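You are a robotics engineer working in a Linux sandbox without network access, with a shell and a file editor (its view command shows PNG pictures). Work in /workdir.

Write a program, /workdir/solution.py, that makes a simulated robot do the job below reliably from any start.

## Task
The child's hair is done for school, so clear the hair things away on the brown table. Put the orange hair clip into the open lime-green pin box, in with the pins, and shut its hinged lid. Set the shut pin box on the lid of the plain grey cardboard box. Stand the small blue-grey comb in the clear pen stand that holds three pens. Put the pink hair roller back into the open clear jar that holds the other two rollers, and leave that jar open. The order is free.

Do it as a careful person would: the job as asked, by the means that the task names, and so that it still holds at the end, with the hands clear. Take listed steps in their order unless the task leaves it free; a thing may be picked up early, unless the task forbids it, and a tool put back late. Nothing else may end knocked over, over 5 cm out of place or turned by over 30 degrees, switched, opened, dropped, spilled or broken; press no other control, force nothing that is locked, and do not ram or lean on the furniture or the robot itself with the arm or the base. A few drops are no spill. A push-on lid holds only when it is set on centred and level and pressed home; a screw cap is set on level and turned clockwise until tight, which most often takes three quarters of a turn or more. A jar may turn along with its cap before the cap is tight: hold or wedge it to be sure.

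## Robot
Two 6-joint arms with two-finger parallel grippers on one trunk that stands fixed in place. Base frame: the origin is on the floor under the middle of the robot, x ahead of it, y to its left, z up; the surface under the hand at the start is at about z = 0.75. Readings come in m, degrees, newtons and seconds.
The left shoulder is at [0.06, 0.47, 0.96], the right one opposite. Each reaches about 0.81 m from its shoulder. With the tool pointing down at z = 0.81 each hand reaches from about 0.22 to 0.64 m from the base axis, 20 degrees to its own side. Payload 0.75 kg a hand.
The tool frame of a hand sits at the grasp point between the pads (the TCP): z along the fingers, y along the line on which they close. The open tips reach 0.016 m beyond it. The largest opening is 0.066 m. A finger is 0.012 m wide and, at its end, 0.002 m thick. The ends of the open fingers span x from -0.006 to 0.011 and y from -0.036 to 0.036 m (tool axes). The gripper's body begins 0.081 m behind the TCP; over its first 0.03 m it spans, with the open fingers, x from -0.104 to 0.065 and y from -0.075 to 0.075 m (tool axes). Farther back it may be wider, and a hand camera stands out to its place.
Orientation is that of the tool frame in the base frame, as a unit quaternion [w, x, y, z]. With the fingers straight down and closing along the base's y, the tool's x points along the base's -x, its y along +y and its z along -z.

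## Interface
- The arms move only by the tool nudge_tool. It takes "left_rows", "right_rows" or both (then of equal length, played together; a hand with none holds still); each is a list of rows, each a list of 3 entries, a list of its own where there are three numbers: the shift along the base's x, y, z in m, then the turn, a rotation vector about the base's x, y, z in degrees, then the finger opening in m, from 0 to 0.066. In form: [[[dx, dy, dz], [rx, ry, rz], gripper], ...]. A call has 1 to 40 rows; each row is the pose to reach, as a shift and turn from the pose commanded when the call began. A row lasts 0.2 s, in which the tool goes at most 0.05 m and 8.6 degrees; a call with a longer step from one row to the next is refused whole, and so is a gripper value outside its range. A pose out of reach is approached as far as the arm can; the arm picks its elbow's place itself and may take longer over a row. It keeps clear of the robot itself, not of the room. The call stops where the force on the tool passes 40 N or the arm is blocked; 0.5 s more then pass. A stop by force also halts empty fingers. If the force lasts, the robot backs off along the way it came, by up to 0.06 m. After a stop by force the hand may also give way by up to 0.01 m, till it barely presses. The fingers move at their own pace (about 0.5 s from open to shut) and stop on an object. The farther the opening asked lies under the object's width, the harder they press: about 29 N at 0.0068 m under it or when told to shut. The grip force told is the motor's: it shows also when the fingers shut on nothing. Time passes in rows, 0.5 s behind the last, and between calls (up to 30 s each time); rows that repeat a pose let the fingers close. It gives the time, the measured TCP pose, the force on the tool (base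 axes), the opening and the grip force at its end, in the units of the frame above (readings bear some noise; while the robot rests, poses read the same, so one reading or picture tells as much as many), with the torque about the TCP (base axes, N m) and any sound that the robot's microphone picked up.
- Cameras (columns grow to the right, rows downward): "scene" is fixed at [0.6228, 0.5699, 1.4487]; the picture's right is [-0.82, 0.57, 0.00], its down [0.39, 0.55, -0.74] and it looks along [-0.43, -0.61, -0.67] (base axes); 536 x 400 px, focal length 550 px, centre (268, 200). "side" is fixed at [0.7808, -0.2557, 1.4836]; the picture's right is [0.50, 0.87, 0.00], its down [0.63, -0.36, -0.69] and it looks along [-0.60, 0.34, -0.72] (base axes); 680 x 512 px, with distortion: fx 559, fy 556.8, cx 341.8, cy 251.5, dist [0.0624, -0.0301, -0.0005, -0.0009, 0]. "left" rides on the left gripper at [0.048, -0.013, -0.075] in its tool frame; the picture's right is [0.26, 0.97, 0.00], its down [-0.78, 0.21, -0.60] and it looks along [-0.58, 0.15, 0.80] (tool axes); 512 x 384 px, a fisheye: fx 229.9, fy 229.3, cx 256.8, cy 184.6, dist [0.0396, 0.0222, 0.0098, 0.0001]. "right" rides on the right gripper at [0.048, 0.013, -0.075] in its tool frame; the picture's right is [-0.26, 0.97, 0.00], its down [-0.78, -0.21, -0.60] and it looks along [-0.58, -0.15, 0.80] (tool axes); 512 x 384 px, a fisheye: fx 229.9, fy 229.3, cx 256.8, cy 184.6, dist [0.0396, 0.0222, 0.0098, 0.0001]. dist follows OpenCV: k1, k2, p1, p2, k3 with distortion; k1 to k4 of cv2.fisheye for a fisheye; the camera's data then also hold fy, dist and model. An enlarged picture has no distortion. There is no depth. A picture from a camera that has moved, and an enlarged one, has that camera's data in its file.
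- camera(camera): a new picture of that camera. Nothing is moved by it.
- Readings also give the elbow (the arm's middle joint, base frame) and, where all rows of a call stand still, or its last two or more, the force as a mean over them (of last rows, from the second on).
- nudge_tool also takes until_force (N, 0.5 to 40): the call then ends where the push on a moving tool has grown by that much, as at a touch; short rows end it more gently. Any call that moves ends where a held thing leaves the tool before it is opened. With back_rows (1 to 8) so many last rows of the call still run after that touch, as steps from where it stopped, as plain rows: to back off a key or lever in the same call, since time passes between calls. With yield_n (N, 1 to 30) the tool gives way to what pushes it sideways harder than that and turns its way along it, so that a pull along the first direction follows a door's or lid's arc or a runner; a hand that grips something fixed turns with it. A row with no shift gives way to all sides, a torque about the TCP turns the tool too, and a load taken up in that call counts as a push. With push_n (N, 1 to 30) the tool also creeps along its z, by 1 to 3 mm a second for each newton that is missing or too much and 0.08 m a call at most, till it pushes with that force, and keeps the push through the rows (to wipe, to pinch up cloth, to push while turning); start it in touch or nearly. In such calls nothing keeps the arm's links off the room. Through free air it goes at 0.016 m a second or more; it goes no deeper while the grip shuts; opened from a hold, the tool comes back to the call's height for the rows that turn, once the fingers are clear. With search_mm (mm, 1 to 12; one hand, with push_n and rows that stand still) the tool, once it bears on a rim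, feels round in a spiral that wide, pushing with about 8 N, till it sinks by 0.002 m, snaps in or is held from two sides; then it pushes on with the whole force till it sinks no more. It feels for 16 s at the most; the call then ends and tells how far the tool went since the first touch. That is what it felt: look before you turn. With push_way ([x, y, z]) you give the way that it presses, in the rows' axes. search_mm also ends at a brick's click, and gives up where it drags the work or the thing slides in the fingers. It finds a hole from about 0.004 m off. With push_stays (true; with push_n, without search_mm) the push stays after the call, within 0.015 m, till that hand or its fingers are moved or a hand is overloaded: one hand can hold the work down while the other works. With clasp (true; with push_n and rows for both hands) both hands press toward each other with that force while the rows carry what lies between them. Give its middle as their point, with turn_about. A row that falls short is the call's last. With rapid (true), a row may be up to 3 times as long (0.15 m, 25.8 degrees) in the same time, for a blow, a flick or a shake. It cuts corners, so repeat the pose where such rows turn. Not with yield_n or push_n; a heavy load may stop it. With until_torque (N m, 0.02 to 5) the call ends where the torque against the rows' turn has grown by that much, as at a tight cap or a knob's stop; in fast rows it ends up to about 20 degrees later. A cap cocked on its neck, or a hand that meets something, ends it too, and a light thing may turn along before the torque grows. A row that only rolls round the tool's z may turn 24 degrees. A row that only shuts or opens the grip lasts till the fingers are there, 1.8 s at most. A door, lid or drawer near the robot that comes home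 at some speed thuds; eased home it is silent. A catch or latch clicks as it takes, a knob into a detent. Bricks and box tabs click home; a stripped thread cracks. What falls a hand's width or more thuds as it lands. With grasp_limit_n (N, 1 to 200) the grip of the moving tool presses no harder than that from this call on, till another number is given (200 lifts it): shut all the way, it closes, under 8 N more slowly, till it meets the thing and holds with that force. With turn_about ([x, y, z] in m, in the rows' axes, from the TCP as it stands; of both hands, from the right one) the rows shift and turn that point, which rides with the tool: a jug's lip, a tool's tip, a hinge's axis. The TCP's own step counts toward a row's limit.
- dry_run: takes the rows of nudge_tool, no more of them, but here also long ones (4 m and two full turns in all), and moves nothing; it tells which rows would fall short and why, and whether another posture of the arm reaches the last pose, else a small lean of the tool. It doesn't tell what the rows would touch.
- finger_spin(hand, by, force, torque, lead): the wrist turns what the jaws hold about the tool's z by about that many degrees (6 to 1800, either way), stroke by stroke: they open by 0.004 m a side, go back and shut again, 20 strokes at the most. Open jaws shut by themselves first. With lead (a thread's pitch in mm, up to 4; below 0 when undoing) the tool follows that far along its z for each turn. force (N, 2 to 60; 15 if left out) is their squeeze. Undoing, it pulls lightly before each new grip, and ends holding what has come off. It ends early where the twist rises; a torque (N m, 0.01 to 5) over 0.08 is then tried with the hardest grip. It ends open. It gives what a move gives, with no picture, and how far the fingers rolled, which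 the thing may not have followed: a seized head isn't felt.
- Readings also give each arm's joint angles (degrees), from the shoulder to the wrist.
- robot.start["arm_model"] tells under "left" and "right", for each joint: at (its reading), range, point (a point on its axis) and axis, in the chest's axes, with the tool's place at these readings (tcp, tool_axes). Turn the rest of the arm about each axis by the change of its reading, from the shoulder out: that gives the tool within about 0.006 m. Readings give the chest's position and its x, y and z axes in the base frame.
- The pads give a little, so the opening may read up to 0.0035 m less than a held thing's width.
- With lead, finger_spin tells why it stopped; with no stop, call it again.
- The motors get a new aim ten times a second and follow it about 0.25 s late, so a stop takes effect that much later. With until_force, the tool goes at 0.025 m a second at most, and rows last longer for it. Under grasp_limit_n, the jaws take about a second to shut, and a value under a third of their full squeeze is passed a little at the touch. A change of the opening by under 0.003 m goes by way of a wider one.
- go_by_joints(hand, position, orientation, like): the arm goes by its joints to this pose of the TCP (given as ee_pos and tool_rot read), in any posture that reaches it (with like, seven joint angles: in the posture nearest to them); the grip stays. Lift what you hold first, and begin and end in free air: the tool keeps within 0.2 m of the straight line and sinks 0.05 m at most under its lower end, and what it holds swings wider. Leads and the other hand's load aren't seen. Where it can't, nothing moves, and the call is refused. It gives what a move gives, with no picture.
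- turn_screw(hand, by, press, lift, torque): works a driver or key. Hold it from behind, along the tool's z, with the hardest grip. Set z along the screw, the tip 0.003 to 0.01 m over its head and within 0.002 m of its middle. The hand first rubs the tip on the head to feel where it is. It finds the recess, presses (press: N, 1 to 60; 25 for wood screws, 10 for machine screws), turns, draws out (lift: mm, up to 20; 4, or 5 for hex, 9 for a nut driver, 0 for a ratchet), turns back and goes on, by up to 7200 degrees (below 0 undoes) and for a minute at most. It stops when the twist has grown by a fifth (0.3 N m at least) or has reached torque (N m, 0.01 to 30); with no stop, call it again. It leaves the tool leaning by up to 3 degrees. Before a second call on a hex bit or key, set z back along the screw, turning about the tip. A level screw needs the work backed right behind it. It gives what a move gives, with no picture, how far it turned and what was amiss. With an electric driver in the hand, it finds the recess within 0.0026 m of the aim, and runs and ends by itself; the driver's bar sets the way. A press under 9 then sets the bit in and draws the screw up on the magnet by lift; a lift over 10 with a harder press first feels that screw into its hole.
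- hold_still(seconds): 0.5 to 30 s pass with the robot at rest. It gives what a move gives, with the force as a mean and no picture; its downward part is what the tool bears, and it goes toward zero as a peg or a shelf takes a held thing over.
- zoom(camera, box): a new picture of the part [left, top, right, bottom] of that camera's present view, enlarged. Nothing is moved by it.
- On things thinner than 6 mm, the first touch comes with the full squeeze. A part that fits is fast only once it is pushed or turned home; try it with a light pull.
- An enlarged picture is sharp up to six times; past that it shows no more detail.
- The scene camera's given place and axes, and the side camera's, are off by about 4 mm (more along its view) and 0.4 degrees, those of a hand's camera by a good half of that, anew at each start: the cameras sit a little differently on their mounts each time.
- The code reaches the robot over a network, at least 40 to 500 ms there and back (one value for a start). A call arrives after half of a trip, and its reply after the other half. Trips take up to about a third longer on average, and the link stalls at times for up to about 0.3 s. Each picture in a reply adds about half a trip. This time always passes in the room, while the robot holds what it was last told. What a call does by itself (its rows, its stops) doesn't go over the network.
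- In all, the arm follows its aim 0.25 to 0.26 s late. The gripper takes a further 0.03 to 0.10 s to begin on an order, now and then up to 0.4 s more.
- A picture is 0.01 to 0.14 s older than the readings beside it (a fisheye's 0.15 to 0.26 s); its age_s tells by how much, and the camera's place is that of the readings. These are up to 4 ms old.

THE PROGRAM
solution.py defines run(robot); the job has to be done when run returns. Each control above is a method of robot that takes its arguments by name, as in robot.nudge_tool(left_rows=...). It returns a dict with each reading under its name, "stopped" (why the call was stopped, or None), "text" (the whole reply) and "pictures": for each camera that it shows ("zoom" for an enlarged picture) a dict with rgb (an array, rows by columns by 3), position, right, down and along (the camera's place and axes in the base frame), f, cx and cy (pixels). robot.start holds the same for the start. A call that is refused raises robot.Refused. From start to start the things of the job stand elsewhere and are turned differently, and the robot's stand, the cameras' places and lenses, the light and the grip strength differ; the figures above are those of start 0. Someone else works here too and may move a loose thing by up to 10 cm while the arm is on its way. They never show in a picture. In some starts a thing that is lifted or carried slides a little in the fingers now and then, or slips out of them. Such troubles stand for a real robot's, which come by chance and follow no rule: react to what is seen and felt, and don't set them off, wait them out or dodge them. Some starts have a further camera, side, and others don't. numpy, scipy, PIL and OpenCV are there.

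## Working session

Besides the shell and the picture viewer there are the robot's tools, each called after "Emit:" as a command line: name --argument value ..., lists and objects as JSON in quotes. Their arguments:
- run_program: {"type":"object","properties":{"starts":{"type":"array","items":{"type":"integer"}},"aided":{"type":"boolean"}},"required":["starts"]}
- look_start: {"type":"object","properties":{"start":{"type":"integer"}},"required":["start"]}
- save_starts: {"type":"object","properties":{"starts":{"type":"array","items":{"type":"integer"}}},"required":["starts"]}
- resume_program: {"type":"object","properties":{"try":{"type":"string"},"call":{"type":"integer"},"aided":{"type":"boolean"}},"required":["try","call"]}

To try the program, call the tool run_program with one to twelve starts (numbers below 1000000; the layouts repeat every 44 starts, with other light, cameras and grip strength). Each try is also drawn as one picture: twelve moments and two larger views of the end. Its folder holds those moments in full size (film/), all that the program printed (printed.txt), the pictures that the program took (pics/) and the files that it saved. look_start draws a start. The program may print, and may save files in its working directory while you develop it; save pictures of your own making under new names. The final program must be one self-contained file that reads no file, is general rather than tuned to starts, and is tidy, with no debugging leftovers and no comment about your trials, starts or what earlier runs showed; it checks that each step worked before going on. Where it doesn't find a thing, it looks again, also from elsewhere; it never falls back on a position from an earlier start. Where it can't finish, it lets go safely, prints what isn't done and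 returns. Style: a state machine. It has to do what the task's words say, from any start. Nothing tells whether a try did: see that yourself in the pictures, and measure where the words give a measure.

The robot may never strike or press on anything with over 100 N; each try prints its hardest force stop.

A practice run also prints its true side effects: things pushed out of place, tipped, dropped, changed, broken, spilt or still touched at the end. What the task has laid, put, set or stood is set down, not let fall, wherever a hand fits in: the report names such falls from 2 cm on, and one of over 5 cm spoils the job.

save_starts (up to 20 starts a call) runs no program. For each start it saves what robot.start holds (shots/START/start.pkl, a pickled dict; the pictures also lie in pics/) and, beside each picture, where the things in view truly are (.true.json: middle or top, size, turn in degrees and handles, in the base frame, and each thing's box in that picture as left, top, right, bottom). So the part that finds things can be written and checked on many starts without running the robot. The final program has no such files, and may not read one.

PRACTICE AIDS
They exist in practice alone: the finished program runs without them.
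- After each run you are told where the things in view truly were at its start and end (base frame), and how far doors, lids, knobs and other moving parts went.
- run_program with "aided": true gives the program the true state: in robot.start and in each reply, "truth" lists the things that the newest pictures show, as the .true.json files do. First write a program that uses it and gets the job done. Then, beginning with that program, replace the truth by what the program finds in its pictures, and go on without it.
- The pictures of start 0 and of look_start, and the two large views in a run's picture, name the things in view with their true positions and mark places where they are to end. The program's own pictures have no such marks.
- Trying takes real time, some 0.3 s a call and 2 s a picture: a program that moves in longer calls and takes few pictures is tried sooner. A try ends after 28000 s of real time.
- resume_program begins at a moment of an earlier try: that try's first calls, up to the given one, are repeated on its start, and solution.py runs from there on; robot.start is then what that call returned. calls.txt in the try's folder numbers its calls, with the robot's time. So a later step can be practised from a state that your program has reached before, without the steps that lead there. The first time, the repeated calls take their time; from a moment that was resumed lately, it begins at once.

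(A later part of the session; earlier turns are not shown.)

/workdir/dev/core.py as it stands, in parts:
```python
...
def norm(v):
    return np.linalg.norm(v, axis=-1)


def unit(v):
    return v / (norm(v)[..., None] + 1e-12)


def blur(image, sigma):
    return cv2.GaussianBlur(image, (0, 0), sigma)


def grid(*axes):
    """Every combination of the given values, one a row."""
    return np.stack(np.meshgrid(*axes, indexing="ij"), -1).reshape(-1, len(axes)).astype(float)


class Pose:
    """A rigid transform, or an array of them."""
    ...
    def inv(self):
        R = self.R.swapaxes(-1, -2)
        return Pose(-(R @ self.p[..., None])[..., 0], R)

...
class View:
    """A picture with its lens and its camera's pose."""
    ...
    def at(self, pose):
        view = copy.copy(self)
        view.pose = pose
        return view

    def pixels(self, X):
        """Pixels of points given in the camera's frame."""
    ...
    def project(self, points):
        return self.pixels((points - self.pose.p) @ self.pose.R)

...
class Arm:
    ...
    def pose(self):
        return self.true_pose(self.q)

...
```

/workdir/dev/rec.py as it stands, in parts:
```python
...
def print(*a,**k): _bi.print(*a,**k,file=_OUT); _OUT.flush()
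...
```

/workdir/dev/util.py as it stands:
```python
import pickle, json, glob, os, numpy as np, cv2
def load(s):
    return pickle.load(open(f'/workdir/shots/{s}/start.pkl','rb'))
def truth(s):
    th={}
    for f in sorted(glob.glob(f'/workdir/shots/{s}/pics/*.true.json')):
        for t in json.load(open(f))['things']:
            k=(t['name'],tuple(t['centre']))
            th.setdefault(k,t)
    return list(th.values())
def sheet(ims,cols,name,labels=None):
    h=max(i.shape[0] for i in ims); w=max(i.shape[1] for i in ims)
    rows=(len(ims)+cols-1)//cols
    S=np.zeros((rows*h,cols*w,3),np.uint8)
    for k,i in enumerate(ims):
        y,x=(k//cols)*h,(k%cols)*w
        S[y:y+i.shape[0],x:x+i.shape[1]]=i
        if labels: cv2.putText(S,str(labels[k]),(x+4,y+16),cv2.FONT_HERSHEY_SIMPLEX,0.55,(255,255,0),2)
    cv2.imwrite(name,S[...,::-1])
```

```bash
cd /workdir; cat runs/012_start1/out.txt
```

```text
hold     aim [0. 0. 0. 0. 0. 0.] q [-0.05  0.02  0.2  -0.21 -0.2   0.21] mm [-0.3 -0.9 -1. ]
hold     aim [0. 0. 0. 0. 0. 0.] q [-0.06  0.05  0.18 -0.17 -0.11  0.17] mm [-0.5 -1.  -1.3]
hold     aim [0. 0. 0. 0. 0. 0.] q [-0.05  0.06  0.25 -0.17 -0.2   0.18] mm [-0.7 -1.  -1.7]
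J5       aim [0.   0.   0.   0.   0.15 0.  ] q [-0.07  0.08  0.31 -0.16 -0.26  0.16] mm [-0.8 -1.1 -2. ]
J5       aim [0.  0.  0.  0.  0.3 0. ] q [-0.13  0.16  0.31 -0.03 -0.23 -0.12] mm [-0.9 -1.4 -2.7]
J5       aim [0.   0.   0.   0.   0.45 0.  ] q [-0.11  0.14  0.39  0.05  0.18 -0.13] mm [-2.7 -1.6 -3.6]
J5       aim [0.  0.  0.  0.  0.6 0. ] q [-0.16  0.15  0.4   0.09  0.16 -0.21] mm [-2.6 -1.9 -3.7]
J5       aim [0.   0.   0.   0.   0.75 0.  ] q [-0.17  0.15  0.44  0.1   0.12 -0.23] mm [-2.7 -2.  -3.9]
J5       aim [0.  0.  0.  0.  0.9 0. ] q [-0.14  0.12  0.68 -0.08  0.15 -0.07] mm [-4.1 -2.5 -5.1]
J5       aim [0.   0.   0.   0.   1.05 0.  ] q [-0.14  0.15  0.69 -0.06  0.24 -0.07] mm [-4.5 -2.6 -5.5]
J5       aim [0.  0.  0.  0.  1.2 0. ] q [-0.2   0.14  0.74  0.16  0.89 -0.37] mm [-6.8 -3.2 -6.7]
J5       aim [0.   0.   0.   0.   1.35 0.  ] q [-0.2   0.18  0.68  0.18  1.03 -0.39] mm [-6.9 -3.2 -6.8]
J5       aim [0.  0.  0.  0.  1.5 0. ] q [-0.2   0.18  0.68  0.18  1.03 -0.39] mm [-6.9 -3.2 -6.8]
hold     aim [0.  0.  0.  0.  1.5 0. ] q [-0.2   0.19  0.69  0.19  1.01 -0.39] mm [-6.9 -3.2 -6.9]
hold     aim [0.  0.  0.  0.  1.5 0. ] q [-0.21  0.18  0.73  0.2   0.98 -0.41] mm [-7.  -3.3 -7. ]
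J3       aim [0.   0.   0.12 0.   1.5  0.  ] q [-0.21  0.19  0.73  0.2   0.96 -0.41] mm [-7.  -3.3 -7.1]
J3       aim [0.   0.   0.24 0.   1.5  0.  ] q [-0.22  0.25  0.76  0.23  0.99 -0.45] mm [-7.3 -3.4 -7.7]
J3       aim [0.   0.   0.36 0.   1.5  0.  ] q [-0.24  0.16  1.05  0.46  0.78 -0.63] mm [-8.3 -3.4 -8.4]
J3       aim [0.   0.   0.48 0.   1.5  0.  ] q [-0.24  0.18  1.22  0.5   0.7  -0.67] mm [-9.1 -3.6 -9.4]
J3       aim [0.  0.  0.6 0.  1.5 0. ] q [-0.21  0.2   1.21 -0.1   0.97 -0.18] mm [-9.7 -4.7 -9.9]
J3       aim [0.   0.   0.72 0.   1.5  0.  ] q [-0.23  0.2   1.24 -0.06  1.05 -0.23] mm [-10.1  -4.9 -10.2]
J3       aim [0.   0.   0.84 0.   1.5  0.  ] q [-0.28  0.27  1.41  0.07  1.04 -0.49] mm [-11.1  -5.3 -11.7]
J3       aim [0.   0.   0.96 0.   1.5  0.  ] q [-0.25  0.2   1.59  0.05  0.93 -0.45] mm [-11.8  -5.3 -12. ]
J3       aim [0.   0.   1.08 0.   1.5  0.  ] q [-0.23  0.19  1.71  0.04  0.82 -0.43] mm [-12.2  -5.3 -12.5]
J3       aim [0.  0.  1.2 0.  1.5 0. ] q [-0.24  0.22  1.69  0.08  0.93 -0.46] mm [-12.4  -5.4 -12.7]
J3       aim [0.   0.   1.32 0.   1.5  0.  ] q [-0.23  0.24  2.03  0.09  0.81 -0.33] mm [-14.1  -5.8 -14.6]
J3       aim [0.   0.   1.44 0.   1.5  0.  ] q [-0.21  0.28  1.99  0.1   0.92 -0.32] mm [-14.3  -5.7 -14.8]
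J3       aim [0.   0.   1.56 0.   1.5  0.  ] q [-0.24  0.24  2.4   0.2   0.66 -0.54] mm [-15.9  -6.2 -16.5]
J3       aim [0.   0.   1.68 0.   1.5  0.  ] q [-0.21  0.26  2.41  0.2   0.75 -0.52] mm [-16.3  -6.1 -16.8]
hold     aim [0.   0.   1.68 0.   1.5  0.  ] q [-0.18  0.24  2.51  0.19  0.67 -0.47] mm [-16.7  -6.  -17.1]
hold     aim [0.   0.   1.68 0.   1.5  0.  ] q [-0.19  0.28  2.43  0.21  0.83 -0.49] mm [-16.8  -6.1 -17.2]
J4       aim [0.   0.   1.68 0.2  1.5  0.  ] q [-0.24  0.26  2.49  0.37  0.77 -0.43] mm [-16.9  -6.2 -17.3]
J4       aim [0.   0.   1.68 0.4  1.5  0.  ] q [-0.22  0.27  2.48  0.3   0.88 -0.11] mm [-17.2  -6.2 -17.4]
J4       aim [0.   0.   1.68 0.6  1.5  0.  ] q [-0.21  0.28  2.45  0.21  0.9   0.21] mm [-17.1  -6.3 -17.4]
J4       aim [0.   0.   1.68 0.8  1.5  0.  ] q [-0.26  0.25  2.53  1.08  0.79 -0.5 ] mm [-17.5  -5.1 -17.4]
J4       aim [0.   0.   1.68 1.   1.5  0.  ] q [-0.24  0.25  2.53  1.07  0.79 -0.47] mm [-17.5  -5.  -17.4]
J4       aim [0.   0.   1.68 1.2  1.5  0.  ] q [-0.18  0.29  2.44  0.65  1.09  0.51] mm [-17.9  -5.4 -17.6]
J4       aim [0.   0.   1.68 1.4  1.5  0.  ] q [-0.22  0.34  2.42  1.52  1.12 -0.16] mm [-18.3  -4.1 -17.8]
J4       aim [0.   0.   1.68 1.6  1.5  0.  ] q [-0.21  0.34  2.41  1.35  1.13 -0.16] mm [-18.2  -4.3 -17.8]
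hold     aim [0.   0.   1.68 1.6  1.5  0.  ] q [-0.19  0.35  2.44  1.34  1.08 -0.13] mm [-18.3  -4.2 -18. ]
hold     aim [0.   0.   1.68 1.6  1.5  0.  ] q [-0.18  0.35  2.47  1.34  1.06 -0.13] mm [-18.4  -4.2 -18.1]
J2       aim [0.   0.3  1.68 1.6  1.5  0.  ] q [-0.16  0.34  2.51  1.31  0.91 -0.1 ] mm [-18.2  -4.1 -18.1]
J2       aim [0.   0.6  1.68 1.6  1.5  0.  ] q [-0.15  0.37  2.49  1.31  0.9  -0.08] mm [-18.1  -4.  -18.2]
J2       aim [0.   0.9  1.68 1.6  1.5  0.  ] q [-0.12  0.62  2.53  1.4   0.83  0.36] mm [-18.5  -3.7 -20.1]
J2       aim [0.   1.2  1.68 1.6  1.5  0.  ] q [-0.11  0.82  2.55  1.39  0.72  0.5 ] mm [-18.6  -3.7 -21.6]
J2       aim [0.   1.5  1.68 1.6  1.5  0.  ] q [-0.17  1.22  2.58  1.55  0.75  0.31] mm [-19.3  -4.  -24.7]
J2       aim [0.   1.8  1.68 1.6  1.5  0.  ] q [-0.12  1.5   2.6   1.38  0.7   0.5 ] mm [-19.7  -4.1 -26.8]
J2       aim [0.   2.1  1.68 1.6  1.5  0.  ] q [-0.09  1.7   2.55  1.46  0.78  0.36] mm [-20.   -3.8 -28.1]
J2       aim [0.   2.4  1.68 1.6  1.5  0.  ] q [-0.12  2.16  2.59  1.39  0.63  0.37] mm [-20.3  -4.3 -31.5]
J2       aim [0.   2.7  1.68 1.6  1.5  0.  ] q [-0.11  2.46  2.57  1.49  0.82  0.32] mm [-21.3  -4.3 -33.8]
J2       aim [0.   3.   1.68 1.6  1.5  0.  ] q [-0.07  2.66  2.53  1.33  1.03  0.49] mm [-22.   -4.5 -35.3]
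hold     aim [0.   3.   1.68 1.6  1.5  0.  ] q [-0.07  2.69  2.54  1.34  0.99  0.48] mm [-22.   -4.5 -35.5]
hold     aim [0.   3.   1.68 1.6  1.5  0.  ] q [-0.07  2.69  2.54  1.34  0.99  0.48] mm [-22.   -4.5 -35.5]
eased    aim [ 0.    2.   -0.32  1.6   4.5   0.  ] q [-0.12  2.61  0.85  1.22  3.8   0.63] mm [-20.3  -4.1 -29.1]
hold     aim [ 0.    2.   -0.32  1.6   4.5   0.  ] q [-0.1   2.62  0.74  1.2   3.89  0.66] mm [-20.   -3.9 -28.7]
hold     aim [ 0.    2.   -0.32  1.6   4.5   0.  ] q [-0.09  2.65  0.62  1.19  3.98  0.69] mm [-19.6  -3.7 -28.4]
eased    aim [ 0.    1.   -2.32  1.6   7.5   0.  ] q [-0.09  2.63 -1.25  1.13  6.71  0.39] mm [-17.   -2.6 -21.1]
hold     aim [ 0.    1.   -2.32  1.6   7.5   0.  ] q [-0.09  2.62 -1.33  1.13  6.8   0.38] mm [-16.8  -2.6 -20.7]
hold     aim [ 0.    1.   -2.32  1.6   7.5   0.  ] q [-0.1   2.57 -1.31  1.11  6.71  0.37] mm [-16.5  -2.6 -20.3]
eased    aim [ 0.    0.   -4.32  1.6  10.5   0.  ] q [-0.11  1.75 -2.96  1.02  9.52  0.54] mm [-14.9  -2.   -8.2]
hold     aim [ 0.    0.   -4.32  1.6  10.5   0.  ] q [-0.09  1.76 -3.08  1.01  9.63  0.57] mm [-14.6  -1.8  -7.7]
hold     aim [ 0.    0.   -4.32  1.6  10.5   0.  ] q [-0.11  1.71 -3.11  1.19  9.59  0.33] mm [-14.3  -1.4  -7.1]
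plain    aim [ 0.   -1.   -6.32  1.6  13.5   0.  ] q [-0.1   0.72 -4.82  1.05 12.4   0.53] mm [-12.7  -0.8   6.9]
hold     aim [ 0.   -1.   -6.32  1.6  13.5   0.  ] q [-0.05  0.77 -4.98  0.84 12.52  0.82] mm [-12.2  -0.8   7.3]
hold     aim [ 0.   -1.   -6.32  1.6  13.5   0.  ] q [-0.03  0.74 -5.03  0.81 12.48  0.87] mm [-11.8  -0.6   7.8]
plain    aim [ 0.   -2.   -8.32  1.6  16.5   0.  ] q [-0.07 -0.06 -6.93  0.92 15.4   0.76] mm [-10.3   0.2  21.7]
hold     aim [ 0.   -2.   -8.32  1.6  16.5   0.  ] q [-0.03 -0.16 -6.99  0.86 15.44  0.95] mm [-10.1   0.4  22.7]
hold     aim [ 0.   -2.   -8.32  1.6  16.5   0.  ] q [-0.02 -0.21 -6.99  0.85 15.39  0.85] mm [-9.9  0.5 23.2]
plain    aim [  0.    -3.   -10.32   1.6   19.5    0.  ] q [-0.08 -1.08 -9.06  0.79 18.55  0.95] mm [-8.8  0.6 38.5]
hold     aim [  0.    -3.   -10.32   1.6   19.5    0.  ] q [-0.08 -1.14 -9.06  0.77 18.49  0.96] mm [-8.6  0.6 39. ]
hold     aim [  0.    -3.   -10.32   1.6   19.5    0.  ] q [-0.07 -1.18 -9.09  0.75 18.45  0.99] mm [-8.3  0.7 39.5]
real 73 s, cpu 1 s, calls 73
```

```bash
cd /workdir/dev; cat > lg.py <<'EOF'
import pickle,sys,numpy as np,cv2
from core import *
from util import sheet
np.set_printoptions(suppress=True,precision=2,linewidth=220)
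def unpack(r):
    r=dict(r); r['pictures']={c:{**p,'rgb':cv2.imdecode(p['rgb'],1)} for c,p in r['pictures'].items()}; return r
def views(path):
    L=pickle.load(open(path,'rb')); out=[]; last=None
    for n,k,r in L:
        if n in('camera','zoom'): last=r
        if n=='note' and k=='view':
            u=unpack(last); v=View(list(u['pictures'].values())[0]); v.pose=Pose(*r['pose']); v.info=r; v.reply=u; out.append(v)
    return unpack(L[0][2]),out
EOF
python3 -c "
from lg import *
s,V=views('/workdir/runs/010_start1/log.pkl')
print([v.info['name'] for v in V])
W=[v for v in V if v.info.get('hand')]
sheet([v.rgb for v in W[1:5]+W[7:9]],3,'/workdir/v/a.png',[v.info['name'] for v in W[1:5]+W[7:9]])
sheet([v.rgb for v in W[9:]],3,'/workdir/v/b.png',[v.info['name'] for v in W[9:]])
"
```

```text
['scene', 'side', 'survey', 'survey', 'pin box', 'orange hair clip', 'hair roller', 'survey', 'survey', 'fine comb', 'roller jar', 'roller jar', 'roller jar', 'pen stand', 'pen stand', 'pen stand', 'gift box lid']
```

View /workdir/v/a.png

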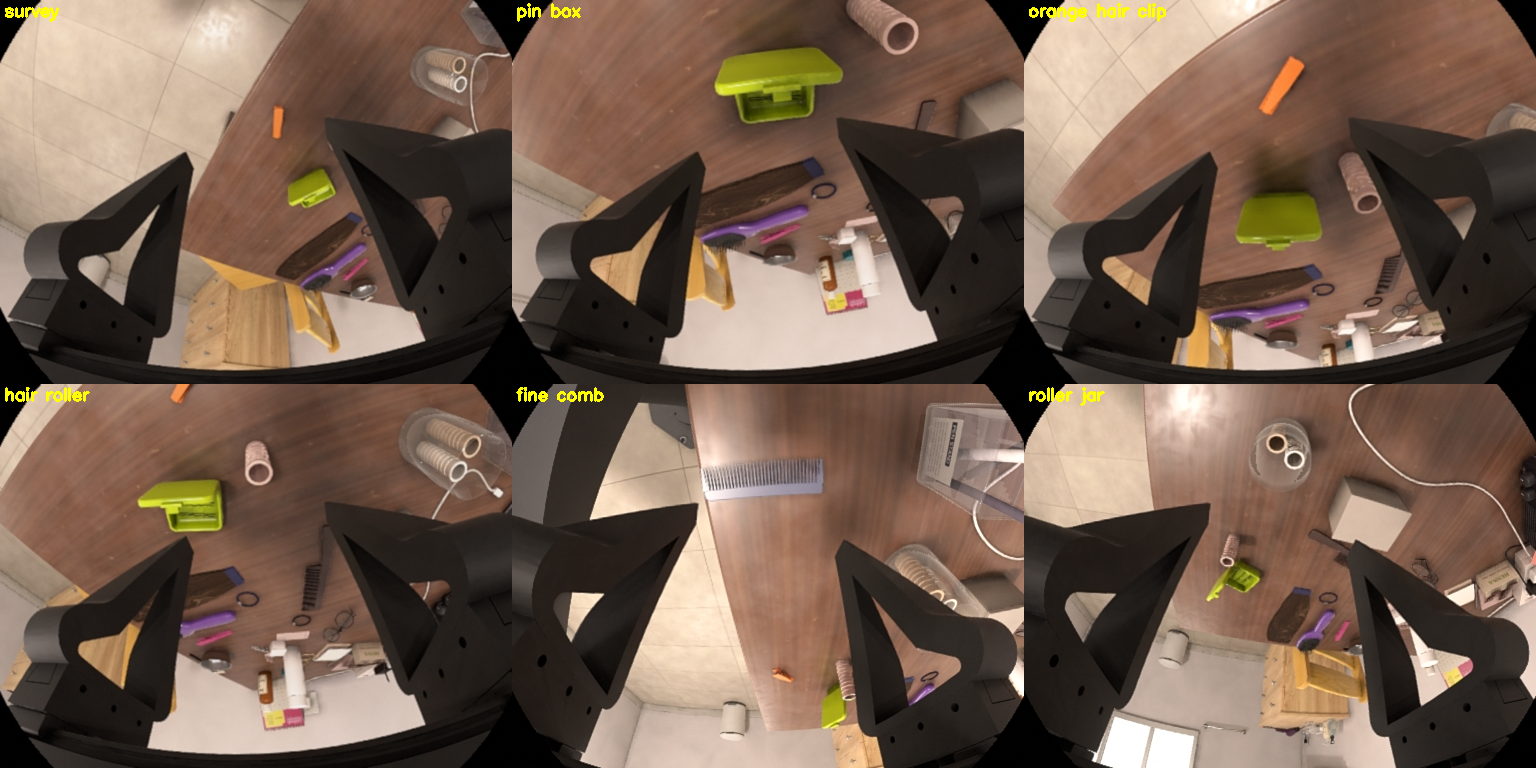

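View /workdir/v/b.png

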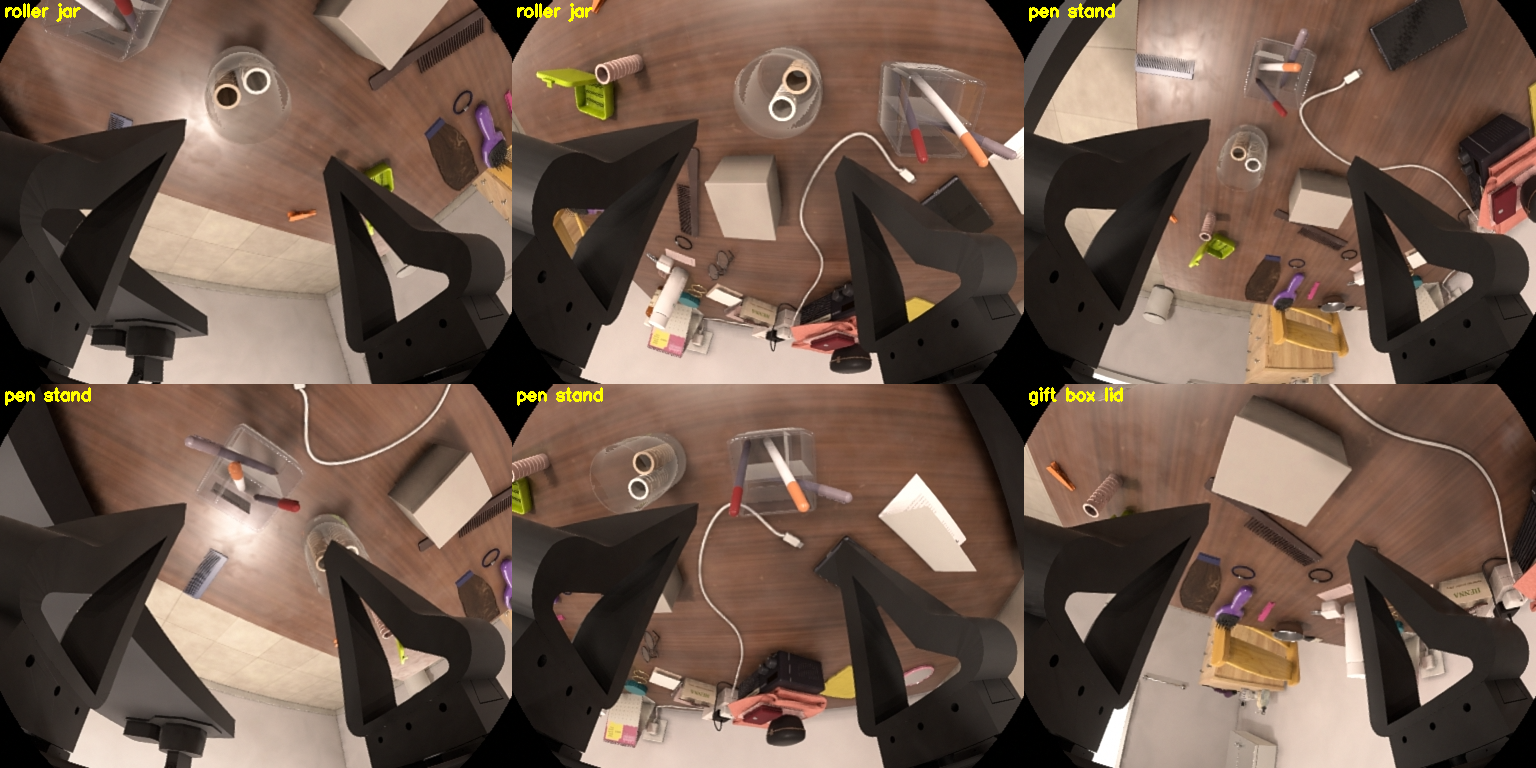

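```bash
cd /workdir/dev; cat > f1.py <<'EOF'
from lg import *
from util import load
ims=[]
for h in('left','right'):
    S=[];O=[]
    for s in range(60):
        st=load(s); p=st['pictures'][h]; v=View(p); O.append([p['f'],p['cx'],p['cy'],st[h+'_opening']*1000])
        # to a common lens
        if s==0: v0=v; yy,xx=np.mgrid[60:300:0.25,60:460:0.25]; u=(np.dstack([xx,yy])-v0.c)/v0.f; r=norm(u); t=r.copy()
        if s==0:
            for _ in range(10): t=r/np.polyval(np.r_[v0.k[::-1],1],t*t)
            D=np.dstack([u*(np.sin(t)/r)[...,None],np.cos(t)])
        px=v.pixels(D).astype(np.float32); S.append(cv2.remap(v.rgb,px[...,0],px[...,1],cv2.INTER_LINEAR))
    print(np.mean(O,0),np.std(O,0))
    ims.append(np.clip(np.median(S,0)*1.6,0,255).astype(np.uint8))
    ims.append(np.clip(S[3]*1.6,0,255).astype(np.uint8))
sheet([cv2.resize(i,None,fx=.5,fy=.5,interpolation=cv2.INTER_AREA) for i in ims],2,'/workdir/v/a.png')
EOF
python3 f1.py
```

```text
[229.9  256.8  184.6   66.02] [0.   0.   0.   0.14]
[229.9  256.8  184.6   65.98] [0.   0.   0.   0.14]
```

View /workdir/v/a.png

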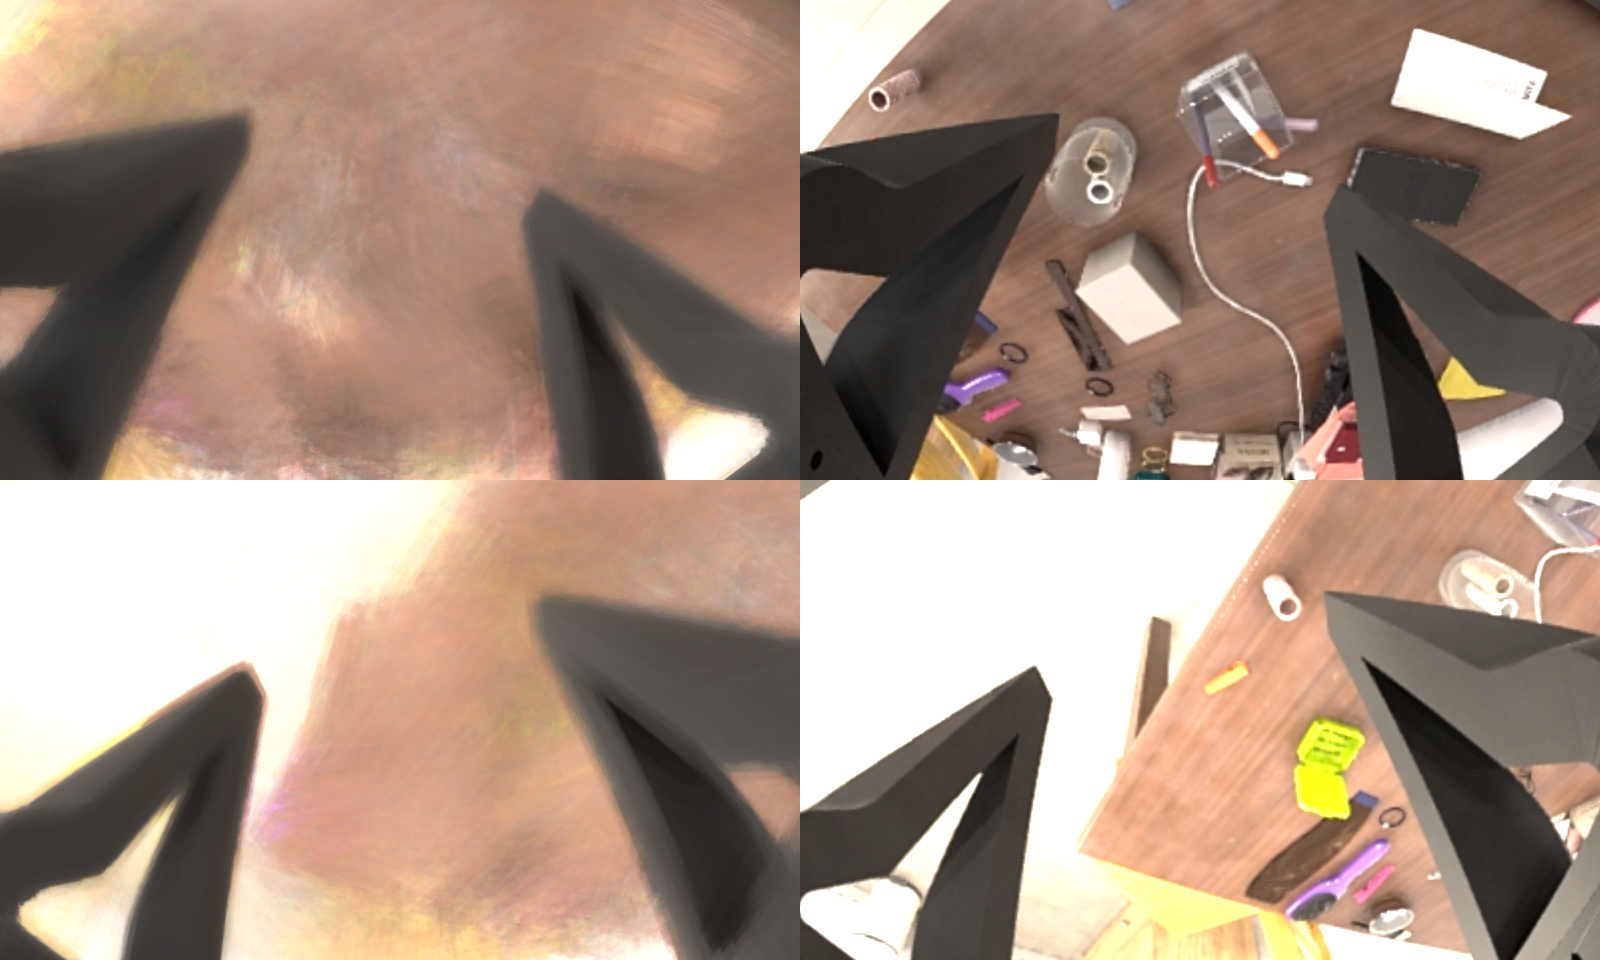

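```bash
cd /workdir/dev; cat > f2.py <<'EOF'
from lg import *
from util import load
from scipy.ndimage import map_coordinates
from scipy.optimize import minimize
D=[]
for s in range(60):
    st=load(s)
    for h in('left','right'):
        v=View(st['pictures'][h]); w,x,y,z=st[h+'_tool_rot']
        T=Pose(st[h+'_ee_pos'],Rotation.from_quat([x,y,z,w]).as_matrix())
        D.append((v.at(T.inv()@v.pose),np.log(blur(v.rgb.astype(np.float32).mean(-1),0.7)+10),h))
print(D[0][0].pose.p,D[1][0].pose.p)
def outline(g):
    a1,b1,a2,b2,b3,c1,c2,zt=g
    seg=np.array([[[a2,33+b2,-14],[a1,33+b1,zt]],[[a1,33,zt],[-c1,33,zt]],[[-c1,33,zt],[-c2,33+b3,-14]]])*1e-3
    return seg
def score(v,L,seg,shifts):
    tot=0
    for sgn in(1,-1):
        for k,(a,b) in enumerate(seg*[1,sgn,1]):
            P=np.linspace(a,b,(16,6,16)[k]+2)[1:-1]
            px=v.project(P[None]-shifts[:,None]); t=unit(px[:,-1]-px[:,0]); n=sgn*np.stack([-t[:,1],t[:,0]],-1)[:,None]
            f=lambda q:map_coordinates(L,[q[...,1],q[...,0]],order=1)
            tot=tot+np.clip(f(px+n)-f(px-n),-.3,0.9).sum(1)
    return tot/76
def fit(v,L,seg):
    best=np.zeros(3)
    for span,n in((0.008,17),(0.001,7),(0.0003,7)):
        G=best+grid(*[np.linspace(-span,span,n)]*3); sc=score(v,L,seg,G); best=G[sc.argmax()]
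    return best,sc.max()
g=np.array([5,2,13.5,15.5,2,5,13.5,16.])
for it in range(4):
    F=[fit(v,L,outline(g)) for v,L,h in D]; S=np.array([f[0] for f in F]); sc=np.array([f[1] for f in F])
    print('mean',S[::2].mean(0)*1e3,S[1::2].mean(0)*1e3,'sd',S.std(0)*1e3,'score',sc.mean(),sc.min())
    def cost(y):
        return -sum(score(v,L,outline(np.r_[y[:7],16]),(s+y[7:]*1e-3)[None])[0] for (v,L,h),s in zip(D[:50],S))/50
    r=minimize(cost,np.r_[g[:7],0,0,0],method='Powell',options=dict(maxiter=3,xtol=0.02)); g=np.r_[r.x[:7],16]; print(r.x,r.fun)
ims=[]
for (v,L,h),s in list(zip(D,S))[6:10]:
    im=cv2.resize(np.clip(v.rgb*1.5,0,255).astype(np.uint8),None,fx=3,fy=3,interpolation=cv2.INTER_CUBIC)
    for sgn in(1,-1):
        for a,b in outline(g)*[1,sgn,1]:
            for q in v.project(np.linspace(a,b,12)-s): cv2.circle(im,tuple(np.round(q*3+1).astype(int)),1,(0,255,0),-1)
    ims.append(im[300:720,350:1200])
sheet(ims,2,'/workdir/v/a.png')
EOF
time python3 f2.py
```

```text
[ 0.05 -0.01 -0.08] [ 0.05  0.01 -0.07]
mean [-2.97  0.44  0.9 ] [-3.19 -0.39  2.58] sd [2.03 1.67 3.56] score 0.32732493 0.1600229
[ 5.17  1.51 11.12 15.32  2.11  4.75 13.78 -0.3  -0.02 -0.77] -0.38361442
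mean [-3.36  0.4   0.46] [-3.58 -0.33  1.01] sd [1.94 1.46 2.62] score 0.42464176 0.22928733
[ 5.16  1.64 10.92 15.64  2.27  4.77 13.98 -0.01 -0.   -0.09] -0.415751
mean [-3.35  0.37  0.35] [-3.59 -0.31  0.91] sd [1.96 1.51 2.61] score 0.42568535 0.2323431
[ 5.16  2.17 10.96 16.24  2.59  4.5  14.5   0.2   0.02 -0.01] -0.41587698
mean [-3.19  0.32  0.4 ] [-3.36 -0.21  0.77] sd [1.96 1.46 2.54] score 0.42817548 0.23825832
[ 5.21  2.29 10.84 16.66  2.69  4.48 14.69  0.02  0.    0.  ] -0.41812265
real	0m54.761s
user	0m49.849s
sys	0m3.603s
```

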